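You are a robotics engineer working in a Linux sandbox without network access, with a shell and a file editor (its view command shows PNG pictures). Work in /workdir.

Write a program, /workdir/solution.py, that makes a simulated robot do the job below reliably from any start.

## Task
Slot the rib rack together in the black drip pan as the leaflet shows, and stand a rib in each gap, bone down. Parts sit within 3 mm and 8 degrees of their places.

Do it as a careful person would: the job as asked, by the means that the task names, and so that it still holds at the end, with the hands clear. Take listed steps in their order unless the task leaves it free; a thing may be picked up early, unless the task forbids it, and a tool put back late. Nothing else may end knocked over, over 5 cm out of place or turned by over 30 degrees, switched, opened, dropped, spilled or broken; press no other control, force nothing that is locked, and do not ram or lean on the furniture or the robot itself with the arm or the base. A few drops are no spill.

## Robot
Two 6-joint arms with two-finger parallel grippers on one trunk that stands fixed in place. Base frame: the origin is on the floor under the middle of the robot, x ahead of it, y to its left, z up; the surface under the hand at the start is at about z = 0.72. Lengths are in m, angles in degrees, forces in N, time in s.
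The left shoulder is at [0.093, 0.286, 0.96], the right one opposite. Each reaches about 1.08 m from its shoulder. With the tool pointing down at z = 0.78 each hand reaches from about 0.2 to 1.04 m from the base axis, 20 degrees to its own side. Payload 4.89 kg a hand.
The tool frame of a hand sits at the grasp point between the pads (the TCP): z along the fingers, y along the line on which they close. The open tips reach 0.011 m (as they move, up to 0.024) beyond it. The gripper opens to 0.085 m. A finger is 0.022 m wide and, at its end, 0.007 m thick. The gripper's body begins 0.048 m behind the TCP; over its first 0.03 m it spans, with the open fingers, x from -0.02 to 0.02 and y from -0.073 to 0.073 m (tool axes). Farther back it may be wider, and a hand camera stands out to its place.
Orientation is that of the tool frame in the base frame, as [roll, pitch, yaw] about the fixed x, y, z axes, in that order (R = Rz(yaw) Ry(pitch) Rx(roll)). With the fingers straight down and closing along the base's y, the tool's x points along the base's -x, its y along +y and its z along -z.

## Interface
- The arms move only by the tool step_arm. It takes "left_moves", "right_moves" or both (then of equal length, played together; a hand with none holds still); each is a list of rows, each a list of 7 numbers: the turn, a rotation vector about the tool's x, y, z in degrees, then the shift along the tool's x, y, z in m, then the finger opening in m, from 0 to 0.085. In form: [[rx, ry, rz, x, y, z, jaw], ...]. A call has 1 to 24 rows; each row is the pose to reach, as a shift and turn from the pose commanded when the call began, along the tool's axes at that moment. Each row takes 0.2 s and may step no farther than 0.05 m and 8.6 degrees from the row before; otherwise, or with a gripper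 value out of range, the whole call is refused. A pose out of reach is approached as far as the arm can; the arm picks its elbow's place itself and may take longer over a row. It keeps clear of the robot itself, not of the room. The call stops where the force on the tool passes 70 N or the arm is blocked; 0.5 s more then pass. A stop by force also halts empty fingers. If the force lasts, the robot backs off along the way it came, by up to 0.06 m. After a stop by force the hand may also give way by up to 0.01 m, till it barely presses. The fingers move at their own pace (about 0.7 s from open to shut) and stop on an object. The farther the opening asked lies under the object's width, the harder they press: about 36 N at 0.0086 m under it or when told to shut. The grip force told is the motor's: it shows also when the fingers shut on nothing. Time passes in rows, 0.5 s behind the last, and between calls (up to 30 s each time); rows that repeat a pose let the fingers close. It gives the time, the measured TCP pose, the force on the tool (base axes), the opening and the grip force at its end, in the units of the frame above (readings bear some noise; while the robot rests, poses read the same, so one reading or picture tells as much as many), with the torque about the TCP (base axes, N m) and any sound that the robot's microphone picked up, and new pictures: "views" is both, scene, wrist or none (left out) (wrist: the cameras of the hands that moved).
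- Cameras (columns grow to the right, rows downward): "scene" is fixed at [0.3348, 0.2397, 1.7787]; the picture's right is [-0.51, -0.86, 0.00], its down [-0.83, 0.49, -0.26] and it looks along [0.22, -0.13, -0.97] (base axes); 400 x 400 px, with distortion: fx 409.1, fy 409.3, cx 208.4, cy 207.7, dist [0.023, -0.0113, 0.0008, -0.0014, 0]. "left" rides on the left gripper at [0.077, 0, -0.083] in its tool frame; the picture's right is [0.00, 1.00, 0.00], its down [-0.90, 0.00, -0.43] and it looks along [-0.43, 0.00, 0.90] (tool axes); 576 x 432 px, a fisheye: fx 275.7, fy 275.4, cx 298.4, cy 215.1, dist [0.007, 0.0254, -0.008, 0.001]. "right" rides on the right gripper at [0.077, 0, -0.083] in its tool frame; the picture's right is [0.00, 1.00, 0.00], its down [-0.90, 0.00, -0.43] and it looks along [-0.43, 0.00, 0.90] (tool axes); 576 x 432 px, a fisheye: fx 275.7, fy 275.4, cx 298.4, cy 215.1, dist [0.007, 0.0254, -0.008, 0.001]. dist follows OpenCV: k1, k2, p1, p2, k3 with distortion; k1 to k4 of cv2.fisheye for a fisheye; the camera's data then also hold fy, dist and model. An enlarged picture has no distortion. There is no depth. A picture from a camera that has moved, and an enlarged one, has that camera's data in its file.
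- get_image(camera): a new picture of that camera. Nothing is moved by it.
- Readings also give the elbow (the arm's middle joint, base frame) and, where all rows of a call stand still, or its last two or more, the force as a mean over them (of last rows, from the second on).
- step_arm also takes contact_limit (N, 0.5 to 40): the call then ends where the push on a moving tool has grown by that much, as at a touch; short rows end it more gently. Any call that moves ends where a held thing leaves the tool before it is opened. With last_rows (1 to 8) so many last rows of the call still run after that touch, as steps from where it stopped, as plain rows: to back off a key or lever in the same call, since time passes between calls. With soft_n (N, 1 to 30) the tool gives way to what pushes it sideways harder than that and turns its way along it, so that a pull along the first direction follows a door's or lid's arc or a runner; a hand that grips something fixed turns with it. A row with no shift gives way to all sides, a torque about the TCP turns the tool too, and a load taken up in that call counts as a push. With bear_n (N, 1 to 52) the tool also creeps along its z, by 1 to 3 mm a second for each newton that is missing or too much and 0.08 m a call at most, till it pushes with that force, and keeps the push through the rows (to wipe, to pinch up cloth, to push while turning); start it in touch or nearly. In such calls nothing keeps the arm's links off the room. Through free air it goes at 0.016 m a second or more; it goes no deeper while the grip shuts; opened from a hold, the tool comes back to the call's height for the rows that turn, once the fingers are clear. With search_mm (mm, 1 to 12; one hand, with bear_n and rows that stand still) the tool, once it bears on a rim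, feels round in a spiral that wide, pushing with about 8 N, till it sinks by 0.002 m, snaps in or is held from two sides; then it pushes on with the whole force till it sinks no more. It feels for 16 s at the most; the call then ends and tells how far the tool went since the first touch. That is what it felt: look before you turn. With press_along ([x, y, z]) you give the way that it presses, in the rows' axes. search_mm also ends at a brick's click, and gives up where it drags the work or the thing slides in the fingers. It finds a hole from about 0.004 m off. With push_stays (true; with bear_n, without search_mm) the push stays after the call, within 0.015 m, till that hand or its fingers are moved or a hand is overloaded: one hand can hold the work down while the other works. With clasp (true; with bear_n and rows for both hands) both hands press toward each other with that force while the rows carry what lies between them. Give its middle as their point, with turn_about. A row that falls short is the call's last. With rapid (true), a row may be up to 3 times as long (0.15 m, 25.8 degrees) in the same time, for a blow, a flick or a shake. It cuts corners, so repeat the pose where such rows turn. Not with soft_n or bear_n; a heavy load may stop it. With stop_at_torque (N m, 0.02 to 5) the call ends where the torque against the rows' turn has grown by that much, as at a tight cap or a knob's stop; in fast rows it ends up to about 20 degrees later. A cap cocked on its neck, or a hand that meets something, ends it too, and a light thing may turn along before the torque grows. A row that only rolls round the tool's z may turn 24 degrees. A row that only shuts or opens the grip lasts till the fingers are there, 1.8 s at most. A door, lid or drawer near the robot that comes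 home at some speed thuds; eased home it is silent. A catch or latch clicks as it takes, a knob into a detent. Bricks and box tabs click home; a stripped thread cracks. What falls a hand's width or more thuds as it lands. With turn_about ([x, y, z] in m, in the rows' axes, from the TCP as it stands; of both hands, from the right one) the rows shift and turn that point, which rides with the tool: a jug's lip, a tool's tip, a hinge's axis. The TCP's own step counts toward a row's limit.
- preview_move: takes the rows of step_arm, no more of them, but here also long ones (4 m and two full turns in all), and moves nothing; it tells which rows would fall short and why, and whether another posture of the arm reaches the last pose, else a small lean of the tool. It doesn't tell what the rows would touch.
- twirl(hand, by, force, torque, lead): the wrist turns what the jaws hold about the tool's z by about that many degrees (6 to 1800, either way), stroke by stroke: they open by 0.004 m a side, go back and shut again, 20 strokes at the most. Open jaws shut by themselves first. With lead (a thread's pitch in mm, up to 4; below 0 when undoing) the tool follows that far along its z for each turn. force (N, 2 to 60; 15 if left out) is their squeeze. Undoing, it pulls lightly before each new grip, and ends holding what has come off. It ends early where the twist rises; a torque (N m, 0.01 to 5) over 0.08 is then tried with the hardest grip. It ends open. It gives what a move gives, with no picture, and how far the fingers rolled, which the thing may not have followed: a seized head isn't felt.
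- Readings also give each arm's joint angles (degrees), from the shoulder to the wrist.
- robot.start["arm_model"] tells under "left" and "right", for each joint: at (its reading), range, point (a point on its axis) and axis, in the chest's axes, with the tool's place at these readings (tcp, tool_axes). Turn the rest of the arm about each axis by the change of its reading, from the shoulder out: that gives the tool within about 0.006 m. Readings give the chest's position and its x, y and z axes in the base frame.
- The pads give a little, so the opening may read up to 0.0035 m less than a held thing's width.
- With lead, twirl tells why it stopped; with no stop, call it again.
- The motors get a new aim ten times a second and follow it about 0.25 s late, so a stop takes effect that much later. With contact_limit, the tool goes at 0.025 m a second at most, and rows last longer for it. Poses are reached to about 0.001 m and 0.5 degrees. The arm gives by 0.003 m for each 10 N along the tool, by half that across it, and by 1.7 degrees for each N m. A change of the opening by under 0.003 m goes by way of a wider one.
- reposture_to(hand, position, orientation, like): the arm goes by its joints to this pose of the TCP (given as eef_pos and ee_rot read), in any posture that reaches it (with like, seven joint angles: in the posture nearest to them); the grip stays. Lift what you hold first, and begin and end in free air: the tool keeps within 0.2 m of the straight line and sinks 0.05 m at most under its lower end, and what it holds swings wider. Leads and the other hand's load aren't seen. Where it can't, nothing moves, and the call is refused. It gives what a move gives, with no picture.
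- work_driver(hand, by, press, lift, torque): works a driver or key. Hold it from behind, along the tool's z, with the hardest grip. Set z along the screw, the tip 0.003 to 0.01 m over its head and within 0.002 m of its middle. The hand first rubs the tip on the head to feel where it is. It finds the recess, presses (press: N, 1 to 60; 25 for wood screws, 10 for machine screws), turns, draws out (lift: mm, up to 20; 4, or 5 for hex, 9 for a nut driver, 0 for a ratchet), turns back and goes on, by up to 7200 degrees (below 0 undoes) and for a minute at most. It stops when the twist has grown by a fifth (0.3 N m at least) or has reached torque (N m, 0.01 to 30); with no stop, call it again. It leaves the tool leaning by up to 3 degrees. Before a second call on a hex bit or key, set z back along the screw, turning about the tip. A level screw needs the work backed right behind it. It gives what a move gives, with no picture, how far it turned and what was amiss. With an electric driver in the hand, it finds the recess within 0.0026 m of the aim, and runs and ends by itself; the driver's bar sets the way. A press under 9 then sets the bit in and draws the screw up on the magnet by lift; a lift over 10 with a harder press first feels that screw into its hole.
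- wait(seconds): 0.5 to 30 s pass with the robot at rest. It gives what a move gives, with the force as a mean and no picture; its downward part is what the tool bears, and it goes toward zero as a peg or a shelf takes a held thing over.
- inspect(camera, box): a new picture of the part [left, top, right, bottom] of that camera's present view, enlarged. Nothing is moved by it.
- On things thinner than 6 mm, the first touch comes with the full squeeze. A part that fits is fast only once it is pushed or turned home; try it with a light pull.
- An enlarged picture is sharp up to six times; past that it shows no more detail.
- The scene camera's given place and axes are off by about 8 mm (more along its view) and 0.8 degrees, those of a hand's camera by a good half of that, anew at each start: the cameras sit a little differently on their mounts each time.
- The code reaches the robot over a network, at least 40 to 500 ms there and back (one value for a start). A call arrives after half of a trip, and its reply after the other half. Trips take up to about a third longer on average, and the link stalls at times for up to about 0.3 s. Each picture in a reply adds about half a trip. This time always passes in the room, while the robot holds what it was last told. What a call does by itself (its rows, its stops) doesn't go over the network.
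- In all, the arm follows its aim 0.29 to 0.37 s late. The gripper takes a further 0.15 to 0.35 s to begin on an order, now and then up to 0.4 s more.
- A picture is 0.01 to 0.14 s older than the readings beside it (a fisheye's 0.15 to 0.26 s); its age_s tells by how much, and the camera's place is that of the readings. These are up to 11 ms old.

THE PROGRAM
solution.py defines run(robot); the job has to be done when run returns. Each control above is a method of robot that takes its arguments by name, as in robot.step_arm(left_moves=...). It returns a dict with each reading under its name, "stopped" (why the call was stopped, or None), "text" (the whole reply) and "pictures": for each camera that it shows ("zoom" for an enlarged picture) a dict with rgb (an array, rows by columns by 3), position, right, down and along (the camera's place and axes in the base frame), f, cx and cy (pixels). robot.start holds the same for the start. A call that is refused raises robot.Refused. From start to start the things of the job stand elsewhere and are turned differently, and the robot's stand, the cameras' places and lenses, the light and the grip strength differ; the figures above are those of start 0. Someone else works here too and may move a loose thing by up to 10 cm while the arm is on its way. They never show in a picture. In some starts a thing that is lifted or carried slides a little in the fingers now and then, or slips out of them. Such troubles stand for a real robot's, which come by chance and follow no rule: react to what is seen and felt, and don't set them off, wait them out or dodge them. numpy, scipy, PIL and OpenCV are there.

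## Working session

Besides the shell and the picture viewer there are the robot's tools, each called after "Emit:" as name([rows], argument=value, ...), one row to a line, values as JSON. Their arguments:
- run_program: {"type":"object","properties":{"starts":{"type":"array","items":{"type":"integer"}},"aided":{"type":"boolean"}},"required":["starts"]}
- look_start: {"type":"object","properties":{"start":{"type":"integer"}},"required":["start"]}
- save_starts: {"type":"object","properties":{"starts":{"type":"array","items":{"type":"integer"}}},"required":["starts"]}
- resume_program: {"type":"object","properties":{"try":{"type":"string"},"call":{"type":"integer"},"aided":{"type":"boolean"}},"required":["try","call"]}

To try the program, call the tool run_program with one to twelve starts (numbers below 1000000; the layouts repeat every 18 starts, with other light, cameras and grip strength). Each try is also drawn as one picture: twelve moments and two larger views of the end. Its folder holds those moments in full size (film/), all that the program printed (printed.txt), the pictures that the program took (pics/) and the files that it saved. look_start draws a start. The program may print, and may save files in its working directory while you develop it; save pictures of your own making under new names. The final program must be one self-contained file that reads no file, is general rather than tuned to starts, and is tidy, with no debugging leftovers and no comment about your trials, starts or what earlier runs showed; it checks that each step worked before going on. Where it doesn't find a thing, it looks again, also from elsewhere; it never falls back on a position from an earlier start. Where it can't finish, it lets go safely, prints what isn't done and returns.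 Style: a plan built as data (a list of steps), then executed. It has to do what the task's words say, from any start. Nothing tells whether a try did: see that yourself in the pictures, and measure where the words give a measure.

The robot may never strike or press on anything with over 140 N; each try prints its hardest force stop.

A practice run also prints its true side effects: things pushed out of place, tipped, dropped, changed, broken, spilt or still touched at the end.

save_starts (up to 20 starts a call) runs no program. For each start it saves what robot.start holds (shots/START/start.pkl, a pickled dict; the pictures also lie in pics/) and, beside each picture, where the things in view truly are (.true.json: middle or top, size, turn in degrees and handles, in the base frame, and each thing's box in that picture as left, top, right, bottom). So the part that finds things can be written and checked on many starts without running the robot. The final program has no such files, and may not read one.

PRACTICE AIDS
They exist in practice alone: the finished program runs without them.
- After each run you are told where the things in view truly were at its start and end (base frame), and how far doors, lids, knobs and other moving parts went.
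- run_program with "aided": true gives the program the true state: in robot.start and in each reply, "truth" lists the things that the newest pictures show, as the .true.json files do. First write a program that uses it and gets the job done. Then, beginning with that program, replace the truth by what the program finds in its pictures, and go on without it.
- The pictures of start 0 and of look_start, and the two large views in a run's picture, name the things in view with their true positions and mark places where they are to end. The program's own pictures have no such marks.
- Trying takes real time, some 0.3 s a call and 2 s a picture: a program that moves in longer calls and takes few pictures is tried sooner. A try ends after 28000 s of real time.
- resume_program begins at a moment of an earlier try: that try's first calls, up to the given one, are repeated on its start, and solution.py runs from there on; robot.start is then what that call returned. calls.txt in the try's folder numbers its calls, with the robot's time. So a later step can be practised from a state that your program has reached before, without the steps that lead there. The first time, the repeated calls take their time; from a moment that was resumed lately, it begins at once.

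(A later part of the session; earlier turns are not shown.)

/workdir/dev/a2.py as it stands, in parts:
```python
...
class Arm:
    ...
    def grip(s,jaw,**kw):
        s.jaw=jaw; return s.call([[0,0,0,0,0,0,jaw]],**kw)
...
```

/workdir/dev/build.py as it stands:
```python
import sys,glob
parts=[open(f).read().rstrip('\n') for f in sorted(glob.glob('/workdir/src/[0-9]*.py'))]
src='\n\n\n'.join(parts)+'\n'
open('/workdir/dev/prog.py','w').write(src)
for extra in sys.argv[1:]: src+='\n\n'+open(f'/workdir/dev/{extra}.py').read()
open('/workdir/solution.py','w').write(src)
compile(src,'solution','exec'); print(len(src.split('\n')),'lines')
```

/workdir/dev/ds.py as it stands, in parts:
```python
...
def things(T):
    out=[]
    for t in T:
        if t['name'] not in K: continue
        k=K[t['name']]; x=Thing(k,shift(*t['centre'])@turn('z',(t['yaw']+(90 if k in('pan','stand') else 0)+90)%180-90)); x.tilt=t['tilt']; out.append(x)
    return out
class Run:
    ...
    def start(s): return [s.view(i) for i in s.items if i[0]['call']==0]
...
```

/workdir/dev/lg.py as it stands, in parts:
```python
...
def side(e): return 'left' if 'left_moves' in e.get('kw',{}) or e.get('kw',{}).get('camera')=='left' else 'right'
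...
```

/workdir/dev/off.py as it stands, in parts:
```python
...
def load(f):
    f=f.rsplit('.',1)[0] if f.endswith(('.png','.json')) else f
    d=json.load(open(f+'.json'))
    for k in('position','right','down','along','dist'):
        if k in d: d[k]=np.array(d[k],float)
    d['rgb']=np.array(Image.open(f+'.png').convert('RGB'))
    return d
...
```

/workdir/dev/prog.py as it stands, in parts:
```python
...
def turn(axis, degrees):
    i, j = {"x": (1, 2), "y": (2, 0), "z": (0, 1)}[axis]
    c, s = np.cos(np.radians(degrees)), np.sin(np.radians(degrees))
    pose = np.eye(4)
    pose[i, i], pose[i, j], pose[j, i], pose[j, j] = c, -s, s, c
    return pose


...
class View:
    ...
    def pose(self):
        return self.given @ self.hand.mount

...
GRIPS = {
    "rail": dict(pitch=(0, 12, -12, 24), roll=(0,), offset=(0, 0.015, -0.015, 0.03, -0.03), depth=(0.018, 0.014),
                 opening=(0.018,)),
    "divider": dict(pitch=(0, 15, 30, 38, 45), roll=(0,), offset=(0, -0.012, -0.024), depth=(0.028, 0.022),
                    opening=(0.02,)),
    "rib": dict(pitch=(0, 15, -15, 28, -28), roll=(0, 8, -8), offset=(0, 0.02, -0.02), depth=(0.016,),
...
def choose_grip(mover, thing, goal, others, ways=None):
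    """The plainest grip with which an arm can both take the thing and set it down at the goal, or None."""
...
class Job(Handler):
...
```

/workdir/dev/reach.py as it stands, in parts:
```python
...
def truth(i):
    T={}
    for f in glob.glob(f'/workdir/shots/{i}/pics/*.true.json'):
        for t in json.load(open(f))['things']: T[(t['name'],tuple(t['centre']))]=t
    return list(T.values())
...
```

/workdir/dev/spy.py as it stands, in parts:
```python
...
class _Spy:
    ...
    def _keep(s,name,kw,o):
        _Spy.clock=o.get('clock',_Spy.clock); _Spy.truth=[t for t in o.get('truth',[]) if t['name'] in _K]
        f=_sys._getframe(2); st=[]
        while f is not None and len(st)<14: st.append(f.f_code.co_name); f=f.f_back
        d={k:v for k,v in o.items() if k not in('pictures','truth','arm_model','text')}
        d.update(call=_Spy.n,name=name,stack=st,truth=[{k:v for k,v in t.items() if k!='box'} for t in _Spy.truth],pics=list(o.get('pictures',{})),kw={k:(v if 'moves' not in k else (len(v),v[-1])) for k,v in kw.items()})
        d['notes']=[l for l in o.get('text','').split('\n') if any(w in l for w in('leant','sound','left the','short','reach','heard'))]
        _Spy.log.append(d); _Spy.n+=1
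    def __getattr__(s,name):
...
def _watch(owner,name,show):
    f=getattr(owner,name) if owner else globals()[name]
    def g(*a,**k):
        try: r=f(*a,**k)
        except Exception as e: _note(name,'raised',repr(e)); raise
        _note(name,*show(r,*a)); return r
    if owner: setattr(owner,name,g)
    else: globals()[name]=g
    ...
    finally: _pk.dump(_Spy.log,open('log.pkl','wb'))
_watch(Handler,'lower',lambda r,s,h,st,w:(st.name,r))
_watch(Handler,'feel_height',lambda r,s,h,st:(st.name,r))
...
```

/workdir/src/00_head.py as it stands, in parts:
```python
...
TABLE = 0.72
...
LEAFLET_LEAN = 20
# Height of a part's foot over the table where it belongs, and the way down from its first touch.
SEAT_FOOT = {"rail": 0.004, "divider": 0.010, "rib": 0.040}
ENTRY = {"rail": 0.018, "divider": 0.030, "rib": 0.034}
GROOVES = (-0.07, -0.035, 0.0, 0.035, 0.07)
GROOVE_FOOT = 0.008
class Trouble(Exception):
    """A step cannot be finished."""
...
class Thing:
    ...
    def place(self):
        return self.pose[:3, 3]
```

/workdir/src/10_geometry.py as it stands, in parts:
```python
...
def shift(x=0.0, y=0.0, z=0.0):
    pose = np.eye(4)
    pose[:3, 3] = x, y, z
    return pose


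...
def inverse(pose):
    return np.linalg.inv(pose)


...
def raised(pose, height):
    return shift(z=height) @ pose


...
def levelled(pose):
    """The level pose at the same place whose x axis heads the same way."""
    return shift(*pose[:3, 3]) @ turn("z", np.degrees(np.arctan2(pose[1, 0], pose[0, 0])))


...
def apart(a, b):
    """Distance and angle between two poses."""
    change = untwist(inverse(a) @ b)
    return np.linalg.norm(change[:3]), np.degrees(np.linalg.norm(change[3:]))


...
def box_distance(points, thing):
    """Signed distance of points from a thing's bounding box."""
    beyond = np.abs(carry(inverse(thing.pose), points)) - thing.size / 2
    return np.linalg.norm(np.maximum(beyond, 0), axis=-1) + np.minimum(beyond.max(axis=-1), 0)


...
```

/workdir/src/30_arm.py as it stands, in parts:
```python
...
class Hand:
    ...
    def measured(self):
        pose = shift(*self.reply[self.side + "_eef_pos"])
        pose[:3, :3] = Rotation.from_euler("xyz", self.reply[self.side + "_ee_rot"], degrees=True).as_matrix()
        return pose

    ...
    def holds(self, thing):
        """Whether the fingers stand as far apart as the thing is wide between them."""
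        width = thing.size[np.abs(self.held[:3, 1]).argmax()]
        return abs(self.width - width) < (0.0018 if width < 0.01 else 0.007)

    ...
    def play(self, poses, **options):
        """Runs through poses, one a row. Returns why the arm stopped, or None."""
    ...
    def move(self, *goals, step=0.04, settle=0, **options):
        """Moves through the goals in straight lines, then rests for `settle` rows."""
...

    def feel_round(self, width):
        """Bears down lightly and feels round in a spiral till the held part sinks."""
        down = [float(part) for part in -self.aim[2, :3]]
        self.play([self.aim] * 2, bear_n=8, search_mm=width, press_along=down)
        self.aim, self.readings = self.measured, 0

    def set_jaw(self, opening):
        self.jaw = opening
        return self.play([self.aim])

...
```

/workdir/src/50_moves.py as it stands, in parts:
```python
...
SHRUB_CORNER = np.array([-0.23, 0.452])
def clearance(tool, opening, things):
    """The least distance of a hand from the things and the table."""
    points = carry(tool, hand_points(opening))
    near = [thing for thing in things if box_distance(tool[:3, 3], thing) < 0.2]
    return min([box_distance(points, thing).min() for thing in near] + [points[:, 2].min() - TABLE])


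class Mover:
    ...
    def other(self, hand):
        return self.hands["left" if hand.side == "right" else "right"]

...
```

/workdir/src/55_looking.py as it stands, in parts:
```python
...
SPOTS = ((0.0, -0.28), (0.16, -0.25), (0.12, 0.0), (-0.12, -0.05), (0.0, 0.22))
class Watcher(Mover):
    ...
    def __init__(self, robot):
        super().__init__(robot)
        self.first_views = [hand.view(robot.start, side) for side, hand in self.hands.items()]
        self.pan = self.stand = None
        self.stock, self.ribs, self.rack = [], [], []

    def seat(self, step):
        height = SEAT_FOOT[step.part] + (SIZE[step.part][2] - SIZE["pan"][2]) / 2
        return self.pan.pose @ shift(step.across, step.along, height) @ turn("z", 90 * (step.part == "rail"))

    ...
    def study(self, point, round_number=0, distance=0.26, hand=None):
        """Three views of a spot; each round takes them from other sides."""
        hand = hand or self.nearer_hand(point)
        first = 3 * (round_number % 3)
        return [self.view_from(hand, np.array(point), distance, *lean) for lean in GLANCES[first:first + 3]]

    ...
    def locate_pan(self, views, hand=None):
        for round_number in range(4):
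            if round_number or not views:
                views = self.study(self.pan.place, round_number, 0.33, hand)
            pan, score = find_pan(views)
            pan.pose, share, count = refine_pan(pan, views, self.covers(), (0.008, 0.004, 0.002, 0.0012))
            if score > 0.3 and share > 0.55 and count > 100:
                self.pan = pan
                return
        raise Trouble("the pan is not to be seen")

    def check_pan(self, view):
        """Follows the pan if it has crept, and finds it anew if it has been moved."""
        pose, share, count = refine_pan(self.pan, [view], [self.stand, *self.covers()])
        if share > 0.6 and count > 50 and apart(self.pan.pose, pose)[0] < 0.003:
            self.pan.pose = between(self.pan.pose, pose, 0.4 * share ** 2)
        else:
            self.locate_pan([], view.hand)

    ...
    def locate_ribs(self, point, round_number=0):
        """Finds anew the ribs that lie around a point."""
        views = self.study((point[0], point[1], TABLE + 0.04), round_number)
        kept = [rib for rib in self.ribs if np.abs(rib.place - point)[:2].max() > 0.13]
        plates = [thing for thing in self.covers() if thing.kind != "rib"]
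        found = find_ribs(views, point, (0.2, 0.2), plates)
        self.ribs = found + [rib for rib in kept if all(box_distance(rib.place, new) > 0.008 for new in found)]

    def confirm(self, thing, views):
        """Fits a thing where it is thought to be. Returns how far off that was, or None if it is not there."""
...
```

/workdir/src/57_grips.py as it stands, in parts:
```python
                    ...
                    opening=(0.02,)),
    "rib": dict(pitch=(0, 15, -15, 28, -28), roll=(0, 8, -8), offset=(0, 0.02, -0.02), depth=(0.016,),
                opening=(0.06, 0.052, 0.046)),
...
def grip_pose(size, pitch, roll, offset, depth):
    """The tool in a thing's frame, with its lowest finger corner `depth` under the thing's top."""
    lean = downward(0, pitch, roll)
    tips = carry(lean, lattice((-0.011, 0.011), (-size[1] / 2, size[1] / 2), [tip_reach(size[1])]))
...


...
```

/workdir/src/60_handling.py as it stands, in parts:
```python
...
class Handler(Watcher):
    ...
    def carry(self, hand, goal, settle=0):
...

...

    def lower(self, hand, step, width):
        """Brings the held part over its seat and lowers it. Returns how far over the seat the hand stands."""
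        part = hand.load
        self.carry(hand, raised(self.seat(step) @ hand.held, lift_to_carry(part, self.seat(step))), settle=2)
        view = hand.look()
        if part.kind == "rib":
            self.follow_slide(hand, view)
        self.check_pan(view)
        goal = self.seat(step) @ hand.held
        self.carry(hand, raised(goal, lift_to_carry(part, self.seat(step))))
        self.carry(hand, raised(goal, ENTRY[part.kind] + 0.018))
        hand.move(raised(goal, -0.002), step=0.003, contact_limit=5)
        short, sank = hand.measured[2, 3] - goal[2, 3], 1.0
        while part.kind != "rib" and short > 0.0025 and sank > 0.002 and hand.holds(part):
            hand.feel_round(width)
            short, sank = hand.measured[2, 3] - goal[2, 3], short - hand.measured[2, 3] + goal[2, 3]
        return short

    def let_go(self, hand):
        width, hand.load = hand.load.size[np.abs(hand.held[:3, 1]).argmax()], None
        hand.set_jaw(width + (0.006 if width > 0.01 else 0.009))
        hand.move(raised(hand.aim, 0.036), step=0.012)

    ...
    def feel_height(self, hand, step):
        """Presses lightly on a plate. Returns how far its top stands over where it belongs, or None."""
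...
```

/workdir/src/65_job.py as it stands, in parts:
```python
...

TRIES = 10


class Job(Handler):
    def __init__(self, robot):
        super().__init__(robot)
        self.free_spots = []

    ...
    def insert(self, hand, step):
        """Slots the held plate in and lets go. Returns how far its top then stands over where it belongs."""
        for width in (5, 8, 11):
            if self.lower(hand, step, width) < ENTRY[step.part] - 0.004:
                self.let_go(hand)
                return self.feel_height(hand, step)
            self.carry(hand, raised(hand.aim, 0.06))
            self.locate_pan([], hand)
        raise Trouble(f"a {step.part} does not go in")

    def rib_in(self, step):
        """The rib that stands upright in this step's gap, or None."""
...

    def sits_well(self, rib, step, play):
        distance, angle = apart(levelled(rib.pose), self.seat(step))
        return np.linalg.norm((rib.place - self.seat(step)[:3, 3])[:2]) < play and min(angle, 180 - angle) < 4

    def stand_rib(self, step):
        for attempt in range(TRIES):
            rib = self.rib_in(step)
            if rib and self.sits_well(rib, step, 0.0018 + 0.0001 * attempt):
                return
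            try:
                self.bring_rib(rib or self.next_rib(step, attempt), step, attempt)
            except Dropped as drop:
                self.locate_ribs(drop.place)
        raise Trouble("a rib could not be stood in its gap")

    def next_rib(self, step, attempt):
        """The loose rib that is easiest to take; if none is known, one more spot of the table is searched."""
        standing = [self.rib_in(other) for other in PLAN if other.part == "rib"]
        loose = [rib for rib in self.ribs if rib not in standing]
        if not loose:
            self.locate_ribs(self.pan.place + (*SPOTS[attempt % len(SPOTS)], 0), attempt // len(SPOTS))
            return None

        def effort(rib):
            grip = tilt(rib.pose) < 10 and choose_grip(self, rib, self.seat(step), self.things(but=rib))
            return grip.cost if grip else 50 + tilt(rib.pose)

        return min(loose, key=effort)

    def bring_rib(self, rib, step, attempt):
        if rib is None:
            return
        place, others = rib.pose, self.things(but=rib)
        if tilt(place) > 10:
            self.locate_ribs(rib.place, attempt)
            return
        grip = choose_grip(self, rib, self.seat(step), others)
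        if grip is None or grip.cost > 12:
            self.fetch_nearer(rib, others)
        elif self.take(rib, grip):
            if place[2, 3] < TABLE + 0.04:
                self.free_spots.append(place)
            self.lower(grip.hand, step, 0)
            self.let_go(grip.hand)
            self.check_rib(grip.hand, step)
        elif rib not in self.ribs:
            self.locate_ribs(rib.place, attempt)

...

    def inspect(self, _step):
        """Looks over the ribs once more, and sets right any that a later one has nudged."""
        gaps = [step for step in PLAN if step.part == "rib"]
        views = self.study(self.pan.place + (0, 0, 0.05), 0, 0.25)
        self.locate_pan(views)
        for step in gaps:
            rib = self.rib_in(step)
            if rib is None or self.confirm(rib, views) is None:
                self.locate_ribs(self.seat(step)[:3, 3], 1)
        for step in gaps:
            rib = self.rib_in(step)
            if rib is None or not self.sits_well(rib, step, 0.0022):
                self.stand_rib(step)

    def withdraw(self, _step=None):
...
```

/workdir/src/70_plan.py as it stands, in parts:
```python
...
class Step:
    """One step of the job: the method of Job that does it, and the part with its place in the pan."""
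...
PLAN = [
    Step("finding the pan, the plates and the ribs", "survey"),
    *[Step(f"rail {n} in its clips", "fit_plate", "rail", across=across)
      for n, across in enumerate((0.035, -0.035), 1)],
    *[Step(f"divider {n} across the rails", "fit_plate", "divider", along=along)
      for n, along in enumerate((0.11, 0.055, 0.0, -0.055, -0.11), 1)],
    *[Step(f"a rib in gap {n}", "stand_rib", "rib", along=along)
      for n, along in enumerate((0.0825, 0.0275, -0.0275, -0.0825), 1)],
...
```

```bash
cd /workdir; python3 dev/lg.py 016_start54 205 345 rib | grep -v " pic [lr] look [a-z_]* $" | grep -v "go travel.*\]  $" | cut -c1-200 | head -120; ls runs/016_start54; head -c 600 runs/016_start54/calls.txt
```

```text
  !! 99 196.7 ['feel_round', 'lower', 'insert'] [] stopped in row 2 (right hand): it sank and bears again, or is held from two sides; the com
  !! 178 369.3 ['feel_round', 'lower', 'insert'] [] stopped in row 2 (left hand): it sank and bears again, or is held from two sides; the comm
  !! 200 408.8 ['feel_round', 'lower', 'insert'] [] stopped in row 2 (left hand): it sank and bears again, or is held from two sides; the comm
205 418.4 l feel_height insert [0.7048, -0.0645, 0.9027] [-180.0, 0.1, -180.0] w 0.0002 F [-0.4, 0.4, -1.1]  (0.809, -0.253, 0.75, -96.0, 0) (0.74, -0.248, 0.75, -93.0, 0) (0.67, -0.243, 0.75, -97.0, 
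205 418 feel_height divider 5 across the rails -0.0001
207 423 confirm rib 0.0014 [ 0.599  -0.237   0.7495]
208 424.6 l take bring_rib [0.5981, -0.2381, 0.8207] [179.9, 0.2, -92.4] w 0.0595 F [-0.1, -0.4, 0.1]  
209 425 confirm rib 0.0003 [ 0.5989 -0.2372  0.7495]
210 425.7 l close_on take [0.598, -0.2379, 0.8151] [-180.0, -0.4, -92.4] w 0.0595 F [-0.5, 0.5, 0.1]  
211 427.8 l close_on take [0.5993, -0.2364, 0.781] [-179.8, 0.0, -92.4] w 0.0595 F [0.6, -0.5, 0.1]  
212 429.3 l set_jaw close_on [0.5996, -0.236, 0.7821] [-179.8, 0.0, -92.4] w 0.038 F [0.9, 0.4, 0.7]  
213 430.4 l close_on take [0.6003, -0.2368, 0.8018] [-179.8, 0.0, -92.4] w 0.038 F [0.7, 0.5, -1.7]  (0.6, -0.238, 0.77, -92.0, 0)
214 431.7 l go travel [0.5996, -0.2364, 0.8928] [-179.8, 0.1, -92.4] w 0.038 F [0.8, 0.0, -1.9]  (0.6, -0.238, 0.861, -92.0, 0)
214 432 take rib left True [ 0.5989 -0.2372  0.7495] 0.219
215 435.6 l go travel [0.7052, 0.1265, 0.8923] [-179.9, 0.1, -179.9] w 0.038 F [-0.4, 0.2, -2.9]  (0.704, 0.126, 0.86, -180.0, 0)
216 436 check_pan [0.7048 0.0445 0.732 ]
217 436.8 l go travel [0.7054, 0.1273, 0.8925] [-180.0, 0.8, 179.7] w 0.038 F [0.3, -0.5, -3.2]  (0.704, 0.127, 0.86, 180.0, 1)
218 437.7 l go travel [0.7062, 0.1255, 0.8687] [-180.0, 0.8, 179.7] w 0.038 F [0.3, 0.9, -2.4]  (0.705, 0.126, 0.837, 180.0, 1)
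219 442.1 l lower bring_rib [0.7077, 0.1278, 0.8185] [-180.0, 0.8, 179.7] w 0.038 F [0.6, -0.7, -1.9] STOP (0.707, 0.128, 0.787, 180.0, 1)
219 442 lower a rib in gap 1 0.0004
220 443.8 l set_jaw let_go [0.7077, 0.1278, 0.8186] [-180.0, 0.8, -179.8] w 0.0445 F [0.0, 0.3, 0.6]  (0.707, 0.128, 0.786, -180.0, 0)
221 445.1 l let_go bring_rib [0.7076, 0.1269, 0.8551] [-180.0, 0.8, -179.8] w 0.0445 F [-0.3, 0.5, -0.3]  
222 446.6 l check_rib bring_rib [0.7081, 0.1275, 0.9152] [-179.9, 0.9, -179.8] w 0.0848 F [0.4, 0.5, -0.3]  
223 447 check_pan [0.7041 0.0445 0.732 ]
223 447 confirm rib 0.0016 [0.7061 0.1282 0.786 ]
225 448 confirm rib 0.0002 [0.7061 0.1284 0.786 ]
226 449.8 l take bring_rib [0.7055, 0.1282, 0.8578] [-179.9, 0.0, 179.7] w 0.0598 F [0.5, -0.2, -0.4]  
227 450 confirm rib 0.0 [0.7061 0.1284 0.786 ]
228 450.9 l close_on take [0.706, 0.128, 0.8522] [-179.9, 0.0, 179.7] w 0.0598 F [-0.1, 0.0, -0.6]  
229 453.0 l close_on take [0.7059, 0.128, 0.8181] [-179.9, -0.1, -179.8] w 0.0598 F [-0.2, -0.3, 0.6]  
230 454.5 l set_jaw close_on [0.7059, 0.128, 0.8182] [-179.9, -0.1, -179.8] w 0.038 F [0.2, -0.7, 0.9]  
231 455.8 l close_on take [0.7054, 0.1282, 0.8376] [-179.9, -0.1, -179.8] w 0.038 F [-0.5, 0.6, -2.6]  (0.707, 0.128, 0.805, -180.0, 0)
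232 456.9 l go travel [0.7064, 0.1285, 0.8924] [-179.9, -0.1, -179.8] w 0.038 F [-0.9, 0.2, -2.6]  (0.708, 0.128, 0.86, -180.0, 0)
232 457 take rib left True [0.7061 0.1284 0.786 ] 0.0004
233 458.2 l go travel [0.7038, 0.1266, 0.8929] [-179.9, -0.1, 179.7] w 0.038 F [0.1, -0.1, -2.2]  (0.705, 0.127, 0.861, 180.0, 0)
234 458 check_pan [0.7038 0.0445 0.732 ]
235 459.6 l go travel [0.7031, 0.1273, 0.8932] [179.8, -0.5, 179.7] w 0.038 F [0.6, 0.3, -2.6]  (0.704, 0.127, 0.861, 180.0, 1)
236 460.5 l go travel [0.7023, 0.1264, 0.8707] [179.8, -0.5, 179.7] w 0.038 F [-0.1, -0.3, -1.3]  (0.704, 0.126, 0.839, 180.0, 0)
237 464.8 l lower bring_rib [0.7028, 0.1267, 0.8184] [179.8, -0.4, 179.7] w 0.038 F [-0.7, -0.6, -1.5]  (0.704, 0.127, 0.786, 180.0, 0)
237 465 lower a rib in gap 1 -0.0009
238 466.3 l set_jaw let_go [0.7028, 0.1268, 0.8172] [-179.8, -0.7, 179.7] w 0.0444 F [0.3, -0.8, 0.3]  
239 467.8 l let_go bring_rib [0.7033, 0.1277, 0.8542] [-179.8, -0.7, 179.7] w 0.0444 F [0.0, 0.4, 0.6]  
240 469.9 l check_rib bring_rib [0.7036, 0.1281, 0.914] [-179.8, -0.7, 179.7] w 0.0847 F [0.6, 0.7, -0.2]  
241 470 check_pan [0.7036 0.0445 0.732 ]
241 470 confirm rib 0.0011 [0.7029 0.1272 0.786 ]
242 473.9 l go park [0.36, 0.3801, 1.0494] [180.0, 0.2, -179.9] w 0.0847 F [-0.3, 0.5, -0.6]  
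244 478 confirm rib 0.0008 [ 0.669  -0.2419  0.7496]
245 479.2 r take bring_rib [0.6708, -0.242, 0.8224] [180.0, 0.0, -97.3] w 0.0598 F [0.6, -0.3, -0.1]  
246 479 confirm rib 0.0004 [ 0.6689 -0.2423  0.7496]
247 480.3 r close_on take [0.6703, -0.2427, 0.8159] [180.0, 0.0, -97.3] w 0.0598 F [-0.3, -0.7, 0.3]  
248 482.4 r close_on take [0.6698, -0.2428, 0.7814] [180.0, 0.0, -97.3] w 0.0598 F [-0.6, 0.0, 0.0]  
249 483.9 r set_jaw close_on [0.6698, -0.2427, 0.7815] [180.0, 0.0, -97.3] w 0.038 F [-0.8, 0.3, 0.4]  
250 485.2 r close_on take [0.67, -0.2421, 0.8011] [179.9, 0.0, -97.3] w 0.038 F [0.3, -0.6, -1.3]  (0.67, -0.242, 0.77, -97.0, 0)
251 486.6 r go travel [0.6691, -0.2428, 0.8925] [180.0, 0.0, -97.3] w 0.038 F [0.8, 0.2, -2.5]  (0.669, -0.243, 0.861, -97.0, 0)
251 487 take rib right True [ 0.6689 -0.2423  0.7496] 0.5073
252 490.3 r go travel [0.7037, 0.0726, 0.8915] [-179.8, -0.1, 180.0] w 0.038 F [-0.6, 0.6, -1.5]  (0.704, 0.072, 0.86, 180.0, 0)
253 pic r look lower (0.704, 0.072, 0.86, -180.0, 0)
253 490 check_pan [0.7034 0.0446 0.732 ]
254 491.4 r go travel [0.7062, 0.0719, 0.8925] [-179.9, -1.9, -180.0] w 0.038 F [0.0, -0.3, -2.6]  (0.705, 0.072, 0.861, -180.0, 2)
255 492.3 r go travel [0.7057, 0.0725, 0.8721] [-179.9, -1.8, -180.0] w 0.038 F [0.0, -0.2, -2.3]  (0.705, 0.073, 0.841, -180.0, 2)
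256 497.0 r lower bring_rib [0.7057, 0.072, 0.8183] [-179.9, -1.9, -180.0] w 0.038 F [0.6, -0.5, -1.7] STOP (0.705, 0.072, 0.787, -180.0, 2)
256 497 lower a rib in gap 2 -0.0006
257 498.8 r set_jaw let_go [0.7057, 0.072, 0.8183] [-179.9, -1.9, -180.0] w 0.0441 F [-0.6, -0.6, -0.4]  (0.704, 0.072, 0.786, 180.0, 0)
258 500.1 r let_go bring_rib [0.705, 0.07, 0.8542] [180.0, -1.9, -180.0] w 0.0441 F [-0.9, 0.2, 0.3]  
259 502.1 r check_rib bring_rib [0.7043, 0.0716, 0.9129] [180.0, -1.7, -180.0] w 0.085 F [-0.1, 0.4, -0.3]  
260 502 check_pan [0.7034 0.0448 0.732 ]
260 502 confirm rib 0.0006 [0.7038 0.0726 0.786 ]
262 508 confirm rib 0.0009 [ 0.7384 -0.2477  0.7496]
263 510.2 r take bring_rib [0.7373, -0.2476, 0.8256] [-171.9, 0.0, -93.5] w 0.052 F [-0.3, 0.1, -0.3]  
264 510 confirm rib 0.0002 [ 0.7384 -0.248   0.7496]
265 511.2 r close_on take [0.7371, -0.2477, 0.8196] [-171.9, 0.0, -93.5] w 0.052 F [1.0, 0.0, 0.0]  
266 513.4 r close_on take [0.7369, -0.2482, 0.7851] [-171.9, 0.0, -93.5] w 0.052 F [1.1, 0.4, 0.1]  
267 514.9 r set_jaw close_on [0.7368, -0.2482, 0.7852] [-171.9, 0.0, -93.5] w 0.0383 F [-0.2, 0.2, 0.0]  
268 516.1 r close_on take [0.7377, -0.2474, 0.8047] [-172.0, 0.0, -93.5] w 0.0383 F [0.0, -0.6, -2.9]  (0.74, -0.247, 0.77, -93.0, 0)
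269 517.4 r go travel [0.7358, -0.2483, 0.8976] [-172.0, 0.0, -93.5] w 0.0383 F [0.0, 0.4, -2.3]  (0.739, -0.248, 0.862, -93.0, 0)
269 517 take rib right True [ 0.7384 -0.248   0.7496] 4.2404
270 521.6 r go travel [0.7033, 0.0192, 0.8956] [-171.7, 0.0, 179.5] w 0.0383 F [-0.5, 0.1, -2.5]  (0.704, 0.016, 0.86, 180.0, 0)
271 pic r look lower (0.703, 0.016, 0.86, 180.0, 0)
271 522 check_pan [0.7031 0.0445 0.732 ]
272 522.7 r go travel [0.7039, 0.0187, 0.8958] [-172.1, 0.2, 179.5] w 0.0383 F [0.0, -0.6, -2.6]  (0.704, 0.016, 0.861, 180.0, 0)
273 523.6 r go travel [0.7045, 0.0188, 0.8735] [-172.1, 0.3, 179.5] w 0.0383 F [-0.9, 0.0, -1.7]  (0.705, 0.016, 0.838, 180.0, 0)
274 528.2 r lower bring_rib [0.7029, 0.02, 0.8214] [-172.1, 0.2, 179.5] w 0.0383 F [0.2, -0.4, -2.8] STOP (0.703, 0.017, 0.786, 180.0, 0)
274 528 lower a rib in gap 3 -0.0005
275 530.0 r set_jaw let_go [0.703, 0.02, 0.8215] [-172.1, 0.2, 179.5] w 0.0436 F [-0.4, 0.3, -0.4]  (0.705, 0.076, 0.786, -180.0, 0)
276 531.4 r let_go bring_rib [0.7033, 0.0201, 0.8582] [-172.1, 0.3, 179.5] w 0.0436 F [-0.7, 0.1, -1.0]  
277 532.9 r check_rib bring_rib [0.7032, 0.0197, 0.918] [-172.1, 0.3, 179.5] w 0.0846 F [-0.6, 1.2, -0.5]  
278 533 check_pan [0.7029 0.0446 0.732 ]
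278 533 confirm rib 0.0012 [0.7023 0.018  0.786 ]
284 541 locate_ribs 4 [(0.809, -0.253, 0.749, 0), (0.703, 0.127, 0.786, 0), (0.704, 0.073, 0.786, 0), (0.702, 0.018, 0.786, 0)]
286 545 confirm rib 0.0009 [ 0.8086 -0.2523  0.7492]
287 546.9 r take bring_rib [0.8076, -0.2521, 0.8199] [-179.9, -0.1, -96.2] w 0.0604 F [0.5, 0.7, -0.4]  
288 547 confirm rib 0.0002 [ 0.8085 -0.2523  0.7492]
289 548.0 r close_on take [0.8083, -0.2513, 0.8148] [-179.9, -0.1, -96.2] w 0.0604 F [-0.6, -0.5, -0.2]  
290 550.1 r close_on take [0.8085, -0.2527, 0.7814] [180.0, -0.1, -96.6] w 0.0604 F [-1.1, 0.4, -0.2]  
291 551.6 r set_jaw close_on [0.8092, -0.2519, 0.7818] [180.0, -0.1, -96.7] w 0.038 F [-0.5, 0.0, -0.7]  
292 552.7 r close_on take [0.8089, -0.2519, 0.8018] [180.0, -0.1, -96.7] w 0.038 F [-0.4, -0.4, -2.1]  (0.809, -0.253, 0.77, -96.0, 0)
293 554.1 r go travel [0.8081, -0.2517, 0.8934] [180.0, -0.1, -96.7] w 0.038 F [0.2, -0.1, -2.7]  (0.808, -0.253, 0.862, -96.0, 0)
293 554 take rib right True [ 0.8085 -0.2523  0.7492] 0.2104
294 557.8 r go travel [0.7043, -0.0391, 0.8946] [-179.9, -0.3, -179.9] w 0.038 F [0.0, -0.1, -2.0]  (0.703, -0.039, 0.863, -180.0, 0)
295 558 check_pan [0.703  0.0448 0.732 ]
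296 558.9 r go travel [0.7054, -0.0382, 0.8961] [179.8, -1.3, -179.9] w 0.038 F [0.4, -0.2, -2.7]  (0.703, -0.038, 0.864, -180.0, 1)
297 559.8 r go travel [0.7056, -0.038, 0.8729] [179.8, -1.3, -179.9] w 0.038 F [-0.3, -0.2, -2.6]  (0.704, -0.038, 0.841, -180.0, 1)
298 564.3 r lower bring_rib [0.7039, -0.0378, 0.8186] [179.9, -1.3, -179.9] w 0.038 F [-1.3, 0.0, 0.8]  (0.702, -0.037, 0.787, -180.0, 1)
298 564 lower a rib in gap 4 -0.0013
299 565.6 r set_jaw let_go [0.7039, -0.0374, 0.8175] [179.9, -1.3, -179.9] w 0.0442 F [-0.5, -0.5, 0.1]  (0.702, -0.037, 0.786, -180.0, 0)
300 567.1 r let_go bring_rib [0.7047, -0.0382, 0.8542] [179.9, -1.3, -179.9] w 0.0442 F [-0.5, -0.5, -0.1]  
301 569.1 r check_rib bring_rib [0.7041, -0.0388, 0.9133] [179.8, -1.2, -179.9] w 0.0851 F [0.0, -0.1, 0.5]  
302 569 check_pan [0.7029 0.0449 0.732 ]
302 569 confirm rib 0.0021 [ 0.701  -0.0367  0.786 ]
308 576 locate_pan [0.7024 0.0451 0.732 ]
308 576 confirm rib 0.0005 [0.7034 0.1274 0.786 ]
308 576 confirm rib 0.0038 [0.7039 0.0764 0.786 ]
308 576 confirm rib 0.001 [0.7032 0.0181 0.786 ]
308 576 confirm rib 0.0004 [ 0.7009 -0.0364  0.786 ]
310 579 confirm rib 0.0001 [0.7039 0.0763 0.786 ]
311 580.8 r take bring_rib [0.7041, 0.0753, 0.8605] [172.1, 0.2, 180.0] w 0.0467 F [-0.5, 0.8, -0.3]  
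312 581 confirm rib 0.0002 [0.7037 0.0764 0.786 ]
313 581.9 r close_on take [0.704, 0.0754, 0.8545] [172.1, 0.2, 180.0] w 0.0467 F [0.2, -0.7, 0.3]  
314 584.3 r close_on take [0.703, 0.0752, 0.8218] [172.1, 0.2, 180.0] w 0.0467 F [-0.5, 0.3, 1.2] STOP 
315 585.4 r take bring_rib [0.7043, 0.0747, 0.8762] [172.1, 0.3, 180.0] w 0.0467 F [0.1, 0.5, 0.5]  
calls.txt
film
film.png
log.pkl
mount.pkl
pics
printed.txt
solution.py
1 3.9 s step_arm
2 5.6 s step_arm
3 5.8 s get_image
4 9.5 s step_arm
5 9.6 s get_image
6 12.6 s step_arm
7 12.7 s get_image
8 15.4 s step_arm
9 15.5 s get_image
10 19.1 s step_arm
11 19.2 s get_image
12 22.5 s step_arm
13 22.6 s get_image
14 26.2 s step_arm
15 29.7 s step_arm
16 29.8 s get_image
17 33.6 s step_arm
18 33.7 s get_image
19 36.6 s step_arm
20 36.8 s get_image
21 39.7 s step_arm
22 39.8 s get_image
23 43.4 s step_arm
24 43.5 s get_image
25 46.6 s step_arm
26 46.7 s get_image
27 58.4 s step_arm
28 58.5 s get_image
29 61.5 s step_arm
30 61.6 s get_image
31 63.5 s step_arm
32 63.6 s g
```

```bash
cd /workdir; python3 - <<'EOF'
import re
def sub(f,a,b,n=1):
    s=open('src/'+f).read(); assert s.count(a)>=1,(f,a); assert n!=1 or s.count(a)==1,(f,a,s.count(a)); open('src/'+f,'w').write(s.replace(a,b))
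sub('00_head.py','''# Height of a part's foot over the table where it belongs, and the way down from its first touch.
SEAT_FOOT = {"rail": 0.004, "divider": 0.010, "rib": 0.040}
ENTRY = {"rail": 0.018, "divider": 0.030, "rib": 0.034}
''','''ROUNDING = {"rib": 0.009}
# Height of a part's foot over the table where it belongs, its way down from where it may first touch,
# and from where it has least play.
SEAT_FOOT = {"rail": 0.004, "divider": 0.010, "rib": 0.040}
ENTRY = {"rail": 0.018, "divider": 0.030, "rib": 0.034}
NARROWS = {"rail": 0.018, "divider": 0.014, "rib": 0.0}
''')
sub('10_geometry.py','''    beyond = np.abs(carry(inverse(thing.pose), points)) - thing.size / 2
    return np.linalg.norm(np.maximum(beyond, 0), axis=-1) + np.minimum(beyond.max(axis=-1), 0)
''','''    radius = ROUNDING.get(thing.kind, 0.0)
    beyond = np.abs(carry(inverse(thing.pose), points)) - thing.size / 2 + radius
    return np.linalg.norm(np.maximum(beyond, 0), axis=-1) + np.minimum(beyond.max(axis=-1), 0) - radius
''')
sub('30_arm.py','''    def feel_round(self, width):
        """Bears down lightly and feels round in a spiral till the held part sinks."""
        down = [float(part) for part in -self.aim[2, :3]]
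        self.play([self.aim] * 2, bear_n=8, search_mm=width, press_along=down)
        self.aim, self.readings = self.measured, 0
''','''    def trimmed(self, goal):
        """What to aim at so that the tool comes to a goal nearby, given how far it is off its aim now."""
        return goal @ inverse(self.measured) @ self.aim

    def bear_down(self, width):
        """Bears down lightly; with a width (mm), it also feels round in a spiral till the held part sinks."""
        down = [float(part) for part in -self.aim[2, :3]]
        search = dict(search_mm=width) if width else {}
        self.play([self.aim] * (2 if width else 10), bear_n=8, press_along=down, **search)
        self.aim, self.readings = self.measured, 0
''')
sub('60_handling.py','''        hand.move(raised(goal, -0.002), step=0.003, contact_limit=5)
        short, sank = hand.measured[2, 3] - goal[2, 3], 1.0
        while part.kind != "rib" and short > 0.0025 and sank > 0.002 and hand.holds(part):
            hand.feel_round(width)
            short, sank = hand.measured[2, 3] - goal[2, 3], short - hand.measured[2, 3] + goal[2, 3]
        return short
''','''        if not hand.move(raised(goal, NARROWS[part.kind] + 0.004), step=0.004, contact_limit=5):
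            over = hand.trimmed(raised(goal, NARROWS[part.kind] + 0.003))
            hand.move(over, hand.trimmed(raised(goal, -0.002)), step=0.003, contact_limit=5)
        return goal

    def work_in(self, hand, goal, width):
        """Presses a plate that has caught on a rim and feels for its slot. Returns how far it stays short."""
        def short():
            return hand.measured[2, 3] - goal[2, 3]

        for spiral in (0, width, width, width):
            before = short()
            if before < 0.0025 or not hand.holds(hand.load):
                break
            hand.bear_down(spiral)
            self.pan_dragged = self.pan_dragged or spiral > 0
            if spiral and before - short() < 0.002:
                break
        return short()
''')
sub('60_handling.py','''    def lower(self, hand, step, width):
        """Brings the held part over its seat and lowers it. Returns how far over the seat the hand stands."""''','''    def lower(self, hand, step):
        """Brings the held part over its seat and lowers it till it touches. Returns the tool's pose for the seat."""''')
sub('60_handling.py','hand.set_jaw(width + (0.006 if width > 0.01 else 0.009))','hand.set_jaw(width + (0.004 if width > 0.01 else 0.009))')
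sub('55_looking.py','''        self.pan = self.stand = None
''','''        self.pan = self.stand = None
        self.pan_dragged = False
''')
sub('55_looking.py','''                self.pan = pan
                return''','''                self.pan, self.pan_dragged = pan, False
                return''')
sub('55_looking.py','apart(self.pan.pose, pose)[0] < 0.003:','apart(self.pan.pose, pose)[0] < 0.002:')
sub('65_job.py','''        for width in (5, 8, 11):
            if self.lower(hand, step, width) < ENTRY[step.part] - 0.004:
                self.let_go(hand)
                return self.feel_height(hand, step)
''','''        for width in (4, 7, 10):
            if self.work_in(hand, self.lower(hand, step), width) < ENTRY[step.part] - 0.004:
                self.let_go(hand)
                if self.pan_dragged:
                    hand.move(raised(hand.aim, 0.05))
                    self.locate_pan([], hand)
                return self.feel_height(hand, step)
''')
sub('65_job.py','self.lower(grip.hand, step, 0)','self.lower(grip.hand, step)')
sub('65_job.py','''    def inspect(self, _step):
        """Looks over the ribs once more, and sets right any that a later one has nudged."""
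        gaps = [step for step in PLAN if step.part == "rib"]
        views = self.study(self.pan.place + (0, 0, 0.05), 0, 0.25)
        self.locate_pan(views)
        for step in gaps:
            rib = self.rib_in(step)
            if rib is None or self.confirm(rib, views) is None:
                self.locate_ribs(self.seat(step)[:3, 3], 1)
        for step in gaps:
            rib = self.rib_in(step)
            if rib is None or not self.sits_well(rib, step, 0.0022):
                self.stand_rib(step)
''','''    def count_ribs(self, _step):
        """Looks at the ribs from nearby, and searches the table if any is missing."""
        studied = []
        for rib in list(self.ribs):
            if all(np.abs(rib.place - spot).max() > 0.11 for spot in studied):
                group = [other.place for other in self.ribs if np.abs(other.place - rib.place).max() < 0.22]
                middle = (np.min(group, axis=0) + np.max(group, axis=0)) / 2
                studied.append(np.clip(middle, rib.place - 0.11, rib.place + 0.11))
                self.locate_ribs(studied[-1])
        for spot in SPOTS:
            if len(self.ribs) < len(gaps()):
                self.locate_ribs(self.pan.place + (*spot, 0), 1)

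    def inspect(self, _step):
        """Looks over the ribs till all stand well, and sets right any that a later one has nudged."""
        for round_number in range(5):
            views = self.study(self.pan.place + (0, 0, 0.05), 0, 0.25)
            self.locate_pan(views)
            for step in gaps():
                rib = self.rib_in(step)
                if rib is None or self.confirm(rib, views) is None:
                    self.locate_ribs(self.seat(step)[:3, 3], 1)
            amiss = [step for step in gaps() if not self.sits_well(step, 0.0022 + 0.0002 * round_number)]
            if not amiss:
                return
            for step in amiss:
                self.stand_rib(step)
        raise Trouble("the ribs do not stay in the middle of their gaps")
''')
sub('65_job.py','''    def sits_well(self, rib, step, play):
        distance, angle = apart(levelled(rib.pose), self.seat(step))
        return np.linalg.norm((rib.place - self.seat(step)[:3, 3])[:2]) < play and min(angle, 180 - angle) < 4
''','''    def sits_well(self, step, play):
        rib = self.rib_in(step)
        if rib is None:
            return False
        angle = apart(levelled(rib.pose), self.seat(step))[1]
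        return np.linalg.norm((rib.place - self.seat(step)[:3, 3])[:2]) < play and min(angle, 180 - angle) < 4
''')
sub('65_job.py','''            rib = self.rib_in(step)
            if rib and self.sits_well(rib, step, 0.0018 + 0.0001 * attempt):
                return
            try:
                self.bring_rib(rib or self.next_rib(step, attempt), step, attempt)''','''            if self.sits_well(step, 0.0019 + 0.0001 * attempt):
                return
            try:
                self.bring_rib(self.rib_in(step) or self.next_rib(step, attempt), step, attempt)''')
sub('65_job.py','standing = [self.rib_in(other) for other in PLAN if other.part == "rib"]','standing = [self.rib_in(other) for other in gaps()]')
sub('65_job.py','''TRIES = 10

''','''TRIES = 10


def gaps():
    return [step for step in PLAN if step.part == "rib"]

''')
sub('70_plan.py','''    *[Step(f"a rib in gap''','''    Step("a close look at the ribs", "count_ribs"),
    *[Step(f"a rib in gap''')
sub('57_grips.py','offset=(0, 0.02, -0.02), depth=(0.016,),','offset=(0, 0.02, -0.02), depth=(0.016, 0.013),')
s=open('dev/spy.py').read()
s=s.replace("_watch(Handler,'lower',lambda r,s,h,st,w:(st.name,r))","_watch(Handler,'lower',lambda r,s,h,st:(st.name,r.copy(),h.measured[:3,3]-r[:3,3]))\n_watch(Handler,'work_in',lambda r,s,h,g,w:(w,r))")
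s=s.replace("        _Spy.log.append(d)","        if 'bear_n' in kw: d['text']=o.get('text','')\n        _Spy.log.append(d)")
open('dev/spy.py','w').write(s)
EOF
cat > dev/t.py <<'EOF'
from ds import *
rib=Thing('rib',shift(0,0,0.786)); nb=Thing('rib',shift(0,0.055,0.786))
for roll in (0,8,-8):
  for d in (0.016,0.013):
    t=rib.pose@grip_pose(rib.size,0,roll,0,d)
    print(roll,d,[round(1000*clearance(t,o,[nb]),1) for o in (0.038,0.042,0.0436,0.046,0.052)])
EOF
cd dev; python3 t.py
```

```text
0 0.016 [np.float64(4.0), np.float64(2.0), np.float64(1.2), np.float64(0.0), np.float64(-2.7)]
0 0.013 [np.float64(4.2), np.float64(2.4), np.float64(1.7), np.float64(0.7), np.float64(-1.3)]
8 0.016 [np.float64(5.4), np.float64(4.1), np.float64(3.7), np.float64(3.2), np.float64(2.5)]
8 0.013 [np.float64(7.0), np.float64(6.0), np.float64(5.7), np.float64(5.4), np.float64(3.9)]
-8 0.016 [np.float64(4.8), np.float64(2.8), np.float64(2.0), np.float64(0.7), np.float64(-2.4)]
-8 0.013 [np.float64(4.8), np.float64(2.8), np.float64(2.0), np.float64(0.8), np.float64(-2.1)]
```

```bash
cd /workdir/dev; cat > t.py <<'EOF'
from ds import *
from reach import truth
class R: pass
def job(i):
    r=R(); r.start=pickle.load(open(f'/workdir/shots/{i}/start.pkl','rb')); j=Job(r)
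    T=things([t for t in truth(i) if 'centre' in t]); g=lambda k:[t for t in T if t.kind==k]
    j.pan=g('pan')[0]; j.stand=g('stand')[0]; j.ribs=g('rib'); j.shrub=j.pan.place[:2]+SHRUB_CORNER
    j.leaflet=Thing('leaflet',shift(j.pan.place[0]+0.24,j.pan.place[1],TABLE)@turn('z',90)@turn('x',20)@shift(0,-0.04,0.14))
    j.rack=[s for s in PLAN if s.part in('rail','divider')]
    return j
if __name__=='__main__':
  for rolls in ((0,8,-8),(0,)):
    GRIPS['rib']['roll']=rolls
    for i in range(18):
        j=job(i); out=[]; loose=list(j.ribs)
        for st in gaps():
            gs=[(choose_grip(j,r,j.seat(st),j.things(but=r)),r) for r in loose]
            if not gs: break
            g,r=min(gs,key=lambda x:x[0].cost if x[0] else 99); loose.remove(r)
            out.append(f"{g.hand.side[0]}{g.cost:.1f}" if g else 'none'+str(r.place[:2])); r.pose=j.seat(st)
        print(i,j.pan.place[:2],*out)
EOF
time python3 t.py
```

```text
0 [0.71 0.04] r0.2 r0.2 r0.2 r0.2
1 [ 0.76 -0.01] r0.2 r0.2 r0.2 r0.6
2 [ 0.76 -0.01] r0.2 r0.2 r0.2 r1.4Traceback (most recent call last):
  File "/workdir/dev/t.py", line 15, in <module>
    j=job(i); out=[]; loose=list(j.ribs)
  File "/workdir/dev/t.py", line 7, in job
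    j.pan=g('pan')[0]; j.stand=g('stand')[0]; j.ribs=g('rib'); j.shrub=j.pan.place[:2]+SHRUB_CORNER
                               ~~~~~~~~~~^^^
IndexError: list index out of range

real	0m0.909s
user	0m0.955s
sys	0m0.088s
```

```bash
cd /workdir/dev; sed -i "s/j.stand=g('stand')\[0\]/j.stand=(g('stand') or [None])[0]/" t.py; time python3 t.py
```

```text
0 [0.71 0.04] r0.2 r0.2 r0.2 r0.2
1 [ 0.76 -0.01] r0.2 r0.2 r0.2 r0.6
2 [ 0.76 -0.01] r0.2 r0.2 r0.2 r1.4
3 [ 0.76 -0.06] r0.2 r0.2 r0.2 r0.2
4 [ 0.76 -0.06] r0.2 r0.2 r0.2 r0.5
5 [ 0.76 -0.06] r0.2 r0.2 r0.2 r14.9
6 [ 0.76 -0.01] r0.2 r0.2 r0.2 r0.5
7 [0.76 0.09] l0.2 r0.2 r0.2 r0.2Traceback (most recent call last):
  File "/workdir/dev/t.py", line 15, in <module>
    j=job(i); out=[]; loose=list(j.ribs)
  File "/workdir/dev/t.py", line 7, in job
    j.pan=g('pan')[0]; j.stand=(g('stand') or [None])[0]; j.ribs=g('rib'); j.shrub=j.pan.place[:2]+SHRUB_CORNER
          ~~~~~~~~^^^
IndexError: list index out of range

real	0m2.498s
user	0m2.564s
sys	0m0.082s
```

```bash
cd /workdir/dev; grep -n "def truth" -A8 reach.py; ls ../shots/8/ ../shots/8/pics; python3 - <<'EOF'
from reach import truth
print([t['name'] for t in truth(8)])
EOF
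ls ../runs | tr '\n' ' '
```

```text
16:def truth(i):
17-    T={}
18-    for f in glob.glob(f'/workdir/shots/{i}/pics/*.true.json'):
19-        for t in json.load(open(f))['things']: T[(t['name'],tuple(t['centre']))]=t
20-    return list(T.values())
21-if __name__=='__main__':
22-  print(kin('left',np.array([0.5575,0.4036,1.0107]),DOWN),kin('right',np.array([0.5467,-0.1238,1.0115]),DOWN))
23-  for i in range(18):
24-    T=truth(i); get=lambda n:[t for t in T if t['name']==n]
../shots/8/:
pics
start.pkl

../shots/8/pics:
000_left.json
000_left.png
000_left.true.json
000_right.json
000_right.png
000_right.true.json
000_scene.json
000_scene.png
000_scene.true.json
['long slotted rail', 'long slotted rail', 'divider plate', 'divider plate', 'divider plate', 'divider plate', 'divider plate', 'rubbed beef rib', 'rubbed beef rib', 'rubbed beef rib', 'rubbed beef rib', 'white rib tray', 'glaze cup', 'slaw cup', 'grooved plate stand', 'brown takeaway box lid flap']
002_start1 003_start0 004_start0 005_start9 006_start9 007_start12 008_start0 009_start0 010_start1 010_start12 010_start2 010_start3 010_start4 010_start9 011_start18 011_start19 011_start20 011_start23 011_start24 011_start25 011_start26 011_start28 011_start29 011_start31 011_start32 011_start33 013_start38 014_start36 014_start41 014_start43 014_start45 014_start48 014_start50 014_start53 015_start43 016_start54 
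```

```bash
cd /workdir/dev; sed -i "s/j.pan=g('pan')\[0\]/j.pan=(g('pan') or [find_pan(j.first_views)[0]])[0]/" t.py; cp t.py offline.py; time python3 t.py; python3 - <<'EOF'
from reach import truth
import collections
c=collections.defaultdict(list)
for i in range(18):
    for t in truth(i):
        if t['name'] not in('long slotted rail','divider plate','rubbed beef rib') and 'centre' in t: c[t['name']].append((i,t['centre'],t.get('size')))
for k,v in c.items(): print(k,len(v),v[0][2],[x[1][:2] for x in v][:5])
EOF
```

```text
0 [0.71 0.04] r0.2 r0.2 r0.2 r0.2
1 [ 0.76 -0.01] r0.2 r0.2 r0.2 r0.6
2 [ 0.76 -0.01] r0.2 r0.2 r0.2 r1.4
3 [ 0.76 -0.06] r0.2 r0.2 r0.2 r0.2
4 [ 0.76 -0.06] r0.2 r0.2 r0.2 r0.5
5 [ 0.76 -0.06] r0.2 r0.2 r0.2 r14.9
6 [ 0.76 -0.01] r0.2 r0.2 r0.2 r0.5
7 [0.76 0.09] l0.2 r0.2 r0.2 r0.2
8 [ 0.76 -0.02] r0.2 r0.2 r0.2 r0.2
9 [ 0.76 -0.21] r0.2 r0.2 r0.2 r0.2
10 [0.76 0.04] r0.2 r0.2 r0.2 r1.4
11 [ 0.76 -0.11] r0.1 r0.2 r0.2 r0.6
12 [ 0.76 -0.01] r0.2 r0.2 r0.2 r0.4
13 [ 0.71 -0.11] r0.2 r0.2 r0.2 r0.2
14 [ 0.76 -0.01] r0.1 r0.2 r1.3 r2.6
15 [0.71 0.04] r0.1 r0.2 r0.2 r0.5
16 [ 0.76 -0.01] r0.2 r0.2 r0.2 r1.4
17 [ 0.76 -0.01] r0.2 r1.3 r2.5 r0.2
0 [0.71 0.04] r0.2 r0.2 r0.2 r0.2
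1 [ 0.76 -0.01] r0.2 r0.2 r0.2 r0.6
2 [ 0.76 -0.01] r0.2 r0.2 r0.2 r1.5
3 [ 0.76 -0.06] r0.2 r0.2 r0.2 r0.2
4 [ 0.76 -0.06] r0.2 r0.2 r0.2 r0.5
5 [ 0.76 -0.06] r0.2 r0.2 r0.2 none[ 1.   -0.26]
6 [ 0.76 -0.01] r0.2 r0.2 r0.2 r0.5
7 [0.76 0.09] l0.2 r0.2 r0.2 r0.2
8 [ 0.76 -0.02] r0.2 r0.2 r0.2 r0.2
9 [ 0.76 -0.21] r0.2 r0.2 r0.2 r0.2
10 [0.76 0.04] r0.2 r0.2 r0.2 r1.4
11 [ 0.76 -0.11] r0.1 r0.2 r0.2 r0.6
12 [ 0.76 -0.01] r0.2 r0.2 r0.2 r0.4
13 [ 0.71 -0.11] r0.2 r0.2 r0.2 r0.2
14 [ 0.76 -0.01] r0.1 r0.2 r1.4 r2.8
15 [0.71 0.04] r0.1 r0.2 r0.2 r0.5
16 [ 0.76 -0.01] r0.2 r0.2 r0.2 r1.4
17 [ 0.76 -0.01] r0.2 l2.8 r3.6 r0.2
grooved plate stand 17 [0.174, 0.29, 0.021] [[0.677, 0.321], [0.749, 0.274], [0.768, 0.279], [0.715, 0.223], [0.753, 0.211]]
white rib tray 17 [0.19, 0.31, 0.014] [[0.705, -0.245], [0.719, -0.3], [0.762, -0.296], [0.721, -0.35], [0.748, -0.353]]
black drip pan 17 [0.31, 0.19, 0.024] [[0.71, 0.043], [0.76, -0.007], [0.76, -0.007], [0.76, -0.057], [0.76, -0.057]]
glaze cup 18 [0.054, 0.054, 0.03] [[0.63, -0.396], [0.68, -0.446], [0.68, -0.446], [0.68, -0.496], [0.68, -0.496]]
slaw cup 10 [0.054, 0.054, 0.03] [[0.75, -0.396], [0.8, -0.446], [0.8, -0.496], [0.8, -0.496], [0.8, -0.446]]
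brown takeaway box lid flap 2 None [[0.74, -0.593], [0.74, -0.543]]
brown takeaway box left lid wing 1 None [[0.627, -0.693]]
brown takeaway box left back ear 1 None [[0.617, -0.805]]
real	0m11.052s
user	0m11.005s
sys	0m0.169s
```

```bash
cd /workdir; sed -i 's/"rib": dict(pitch=(0, 15, -15, 28, -28), roll=(0, 8, -8),/"rib": dict(pitch=(0, 15, -15, 28, -28), roll=(0,),/' src/57_grips.py; python3 dev/build.py spy
```

```text
1567 lines
```

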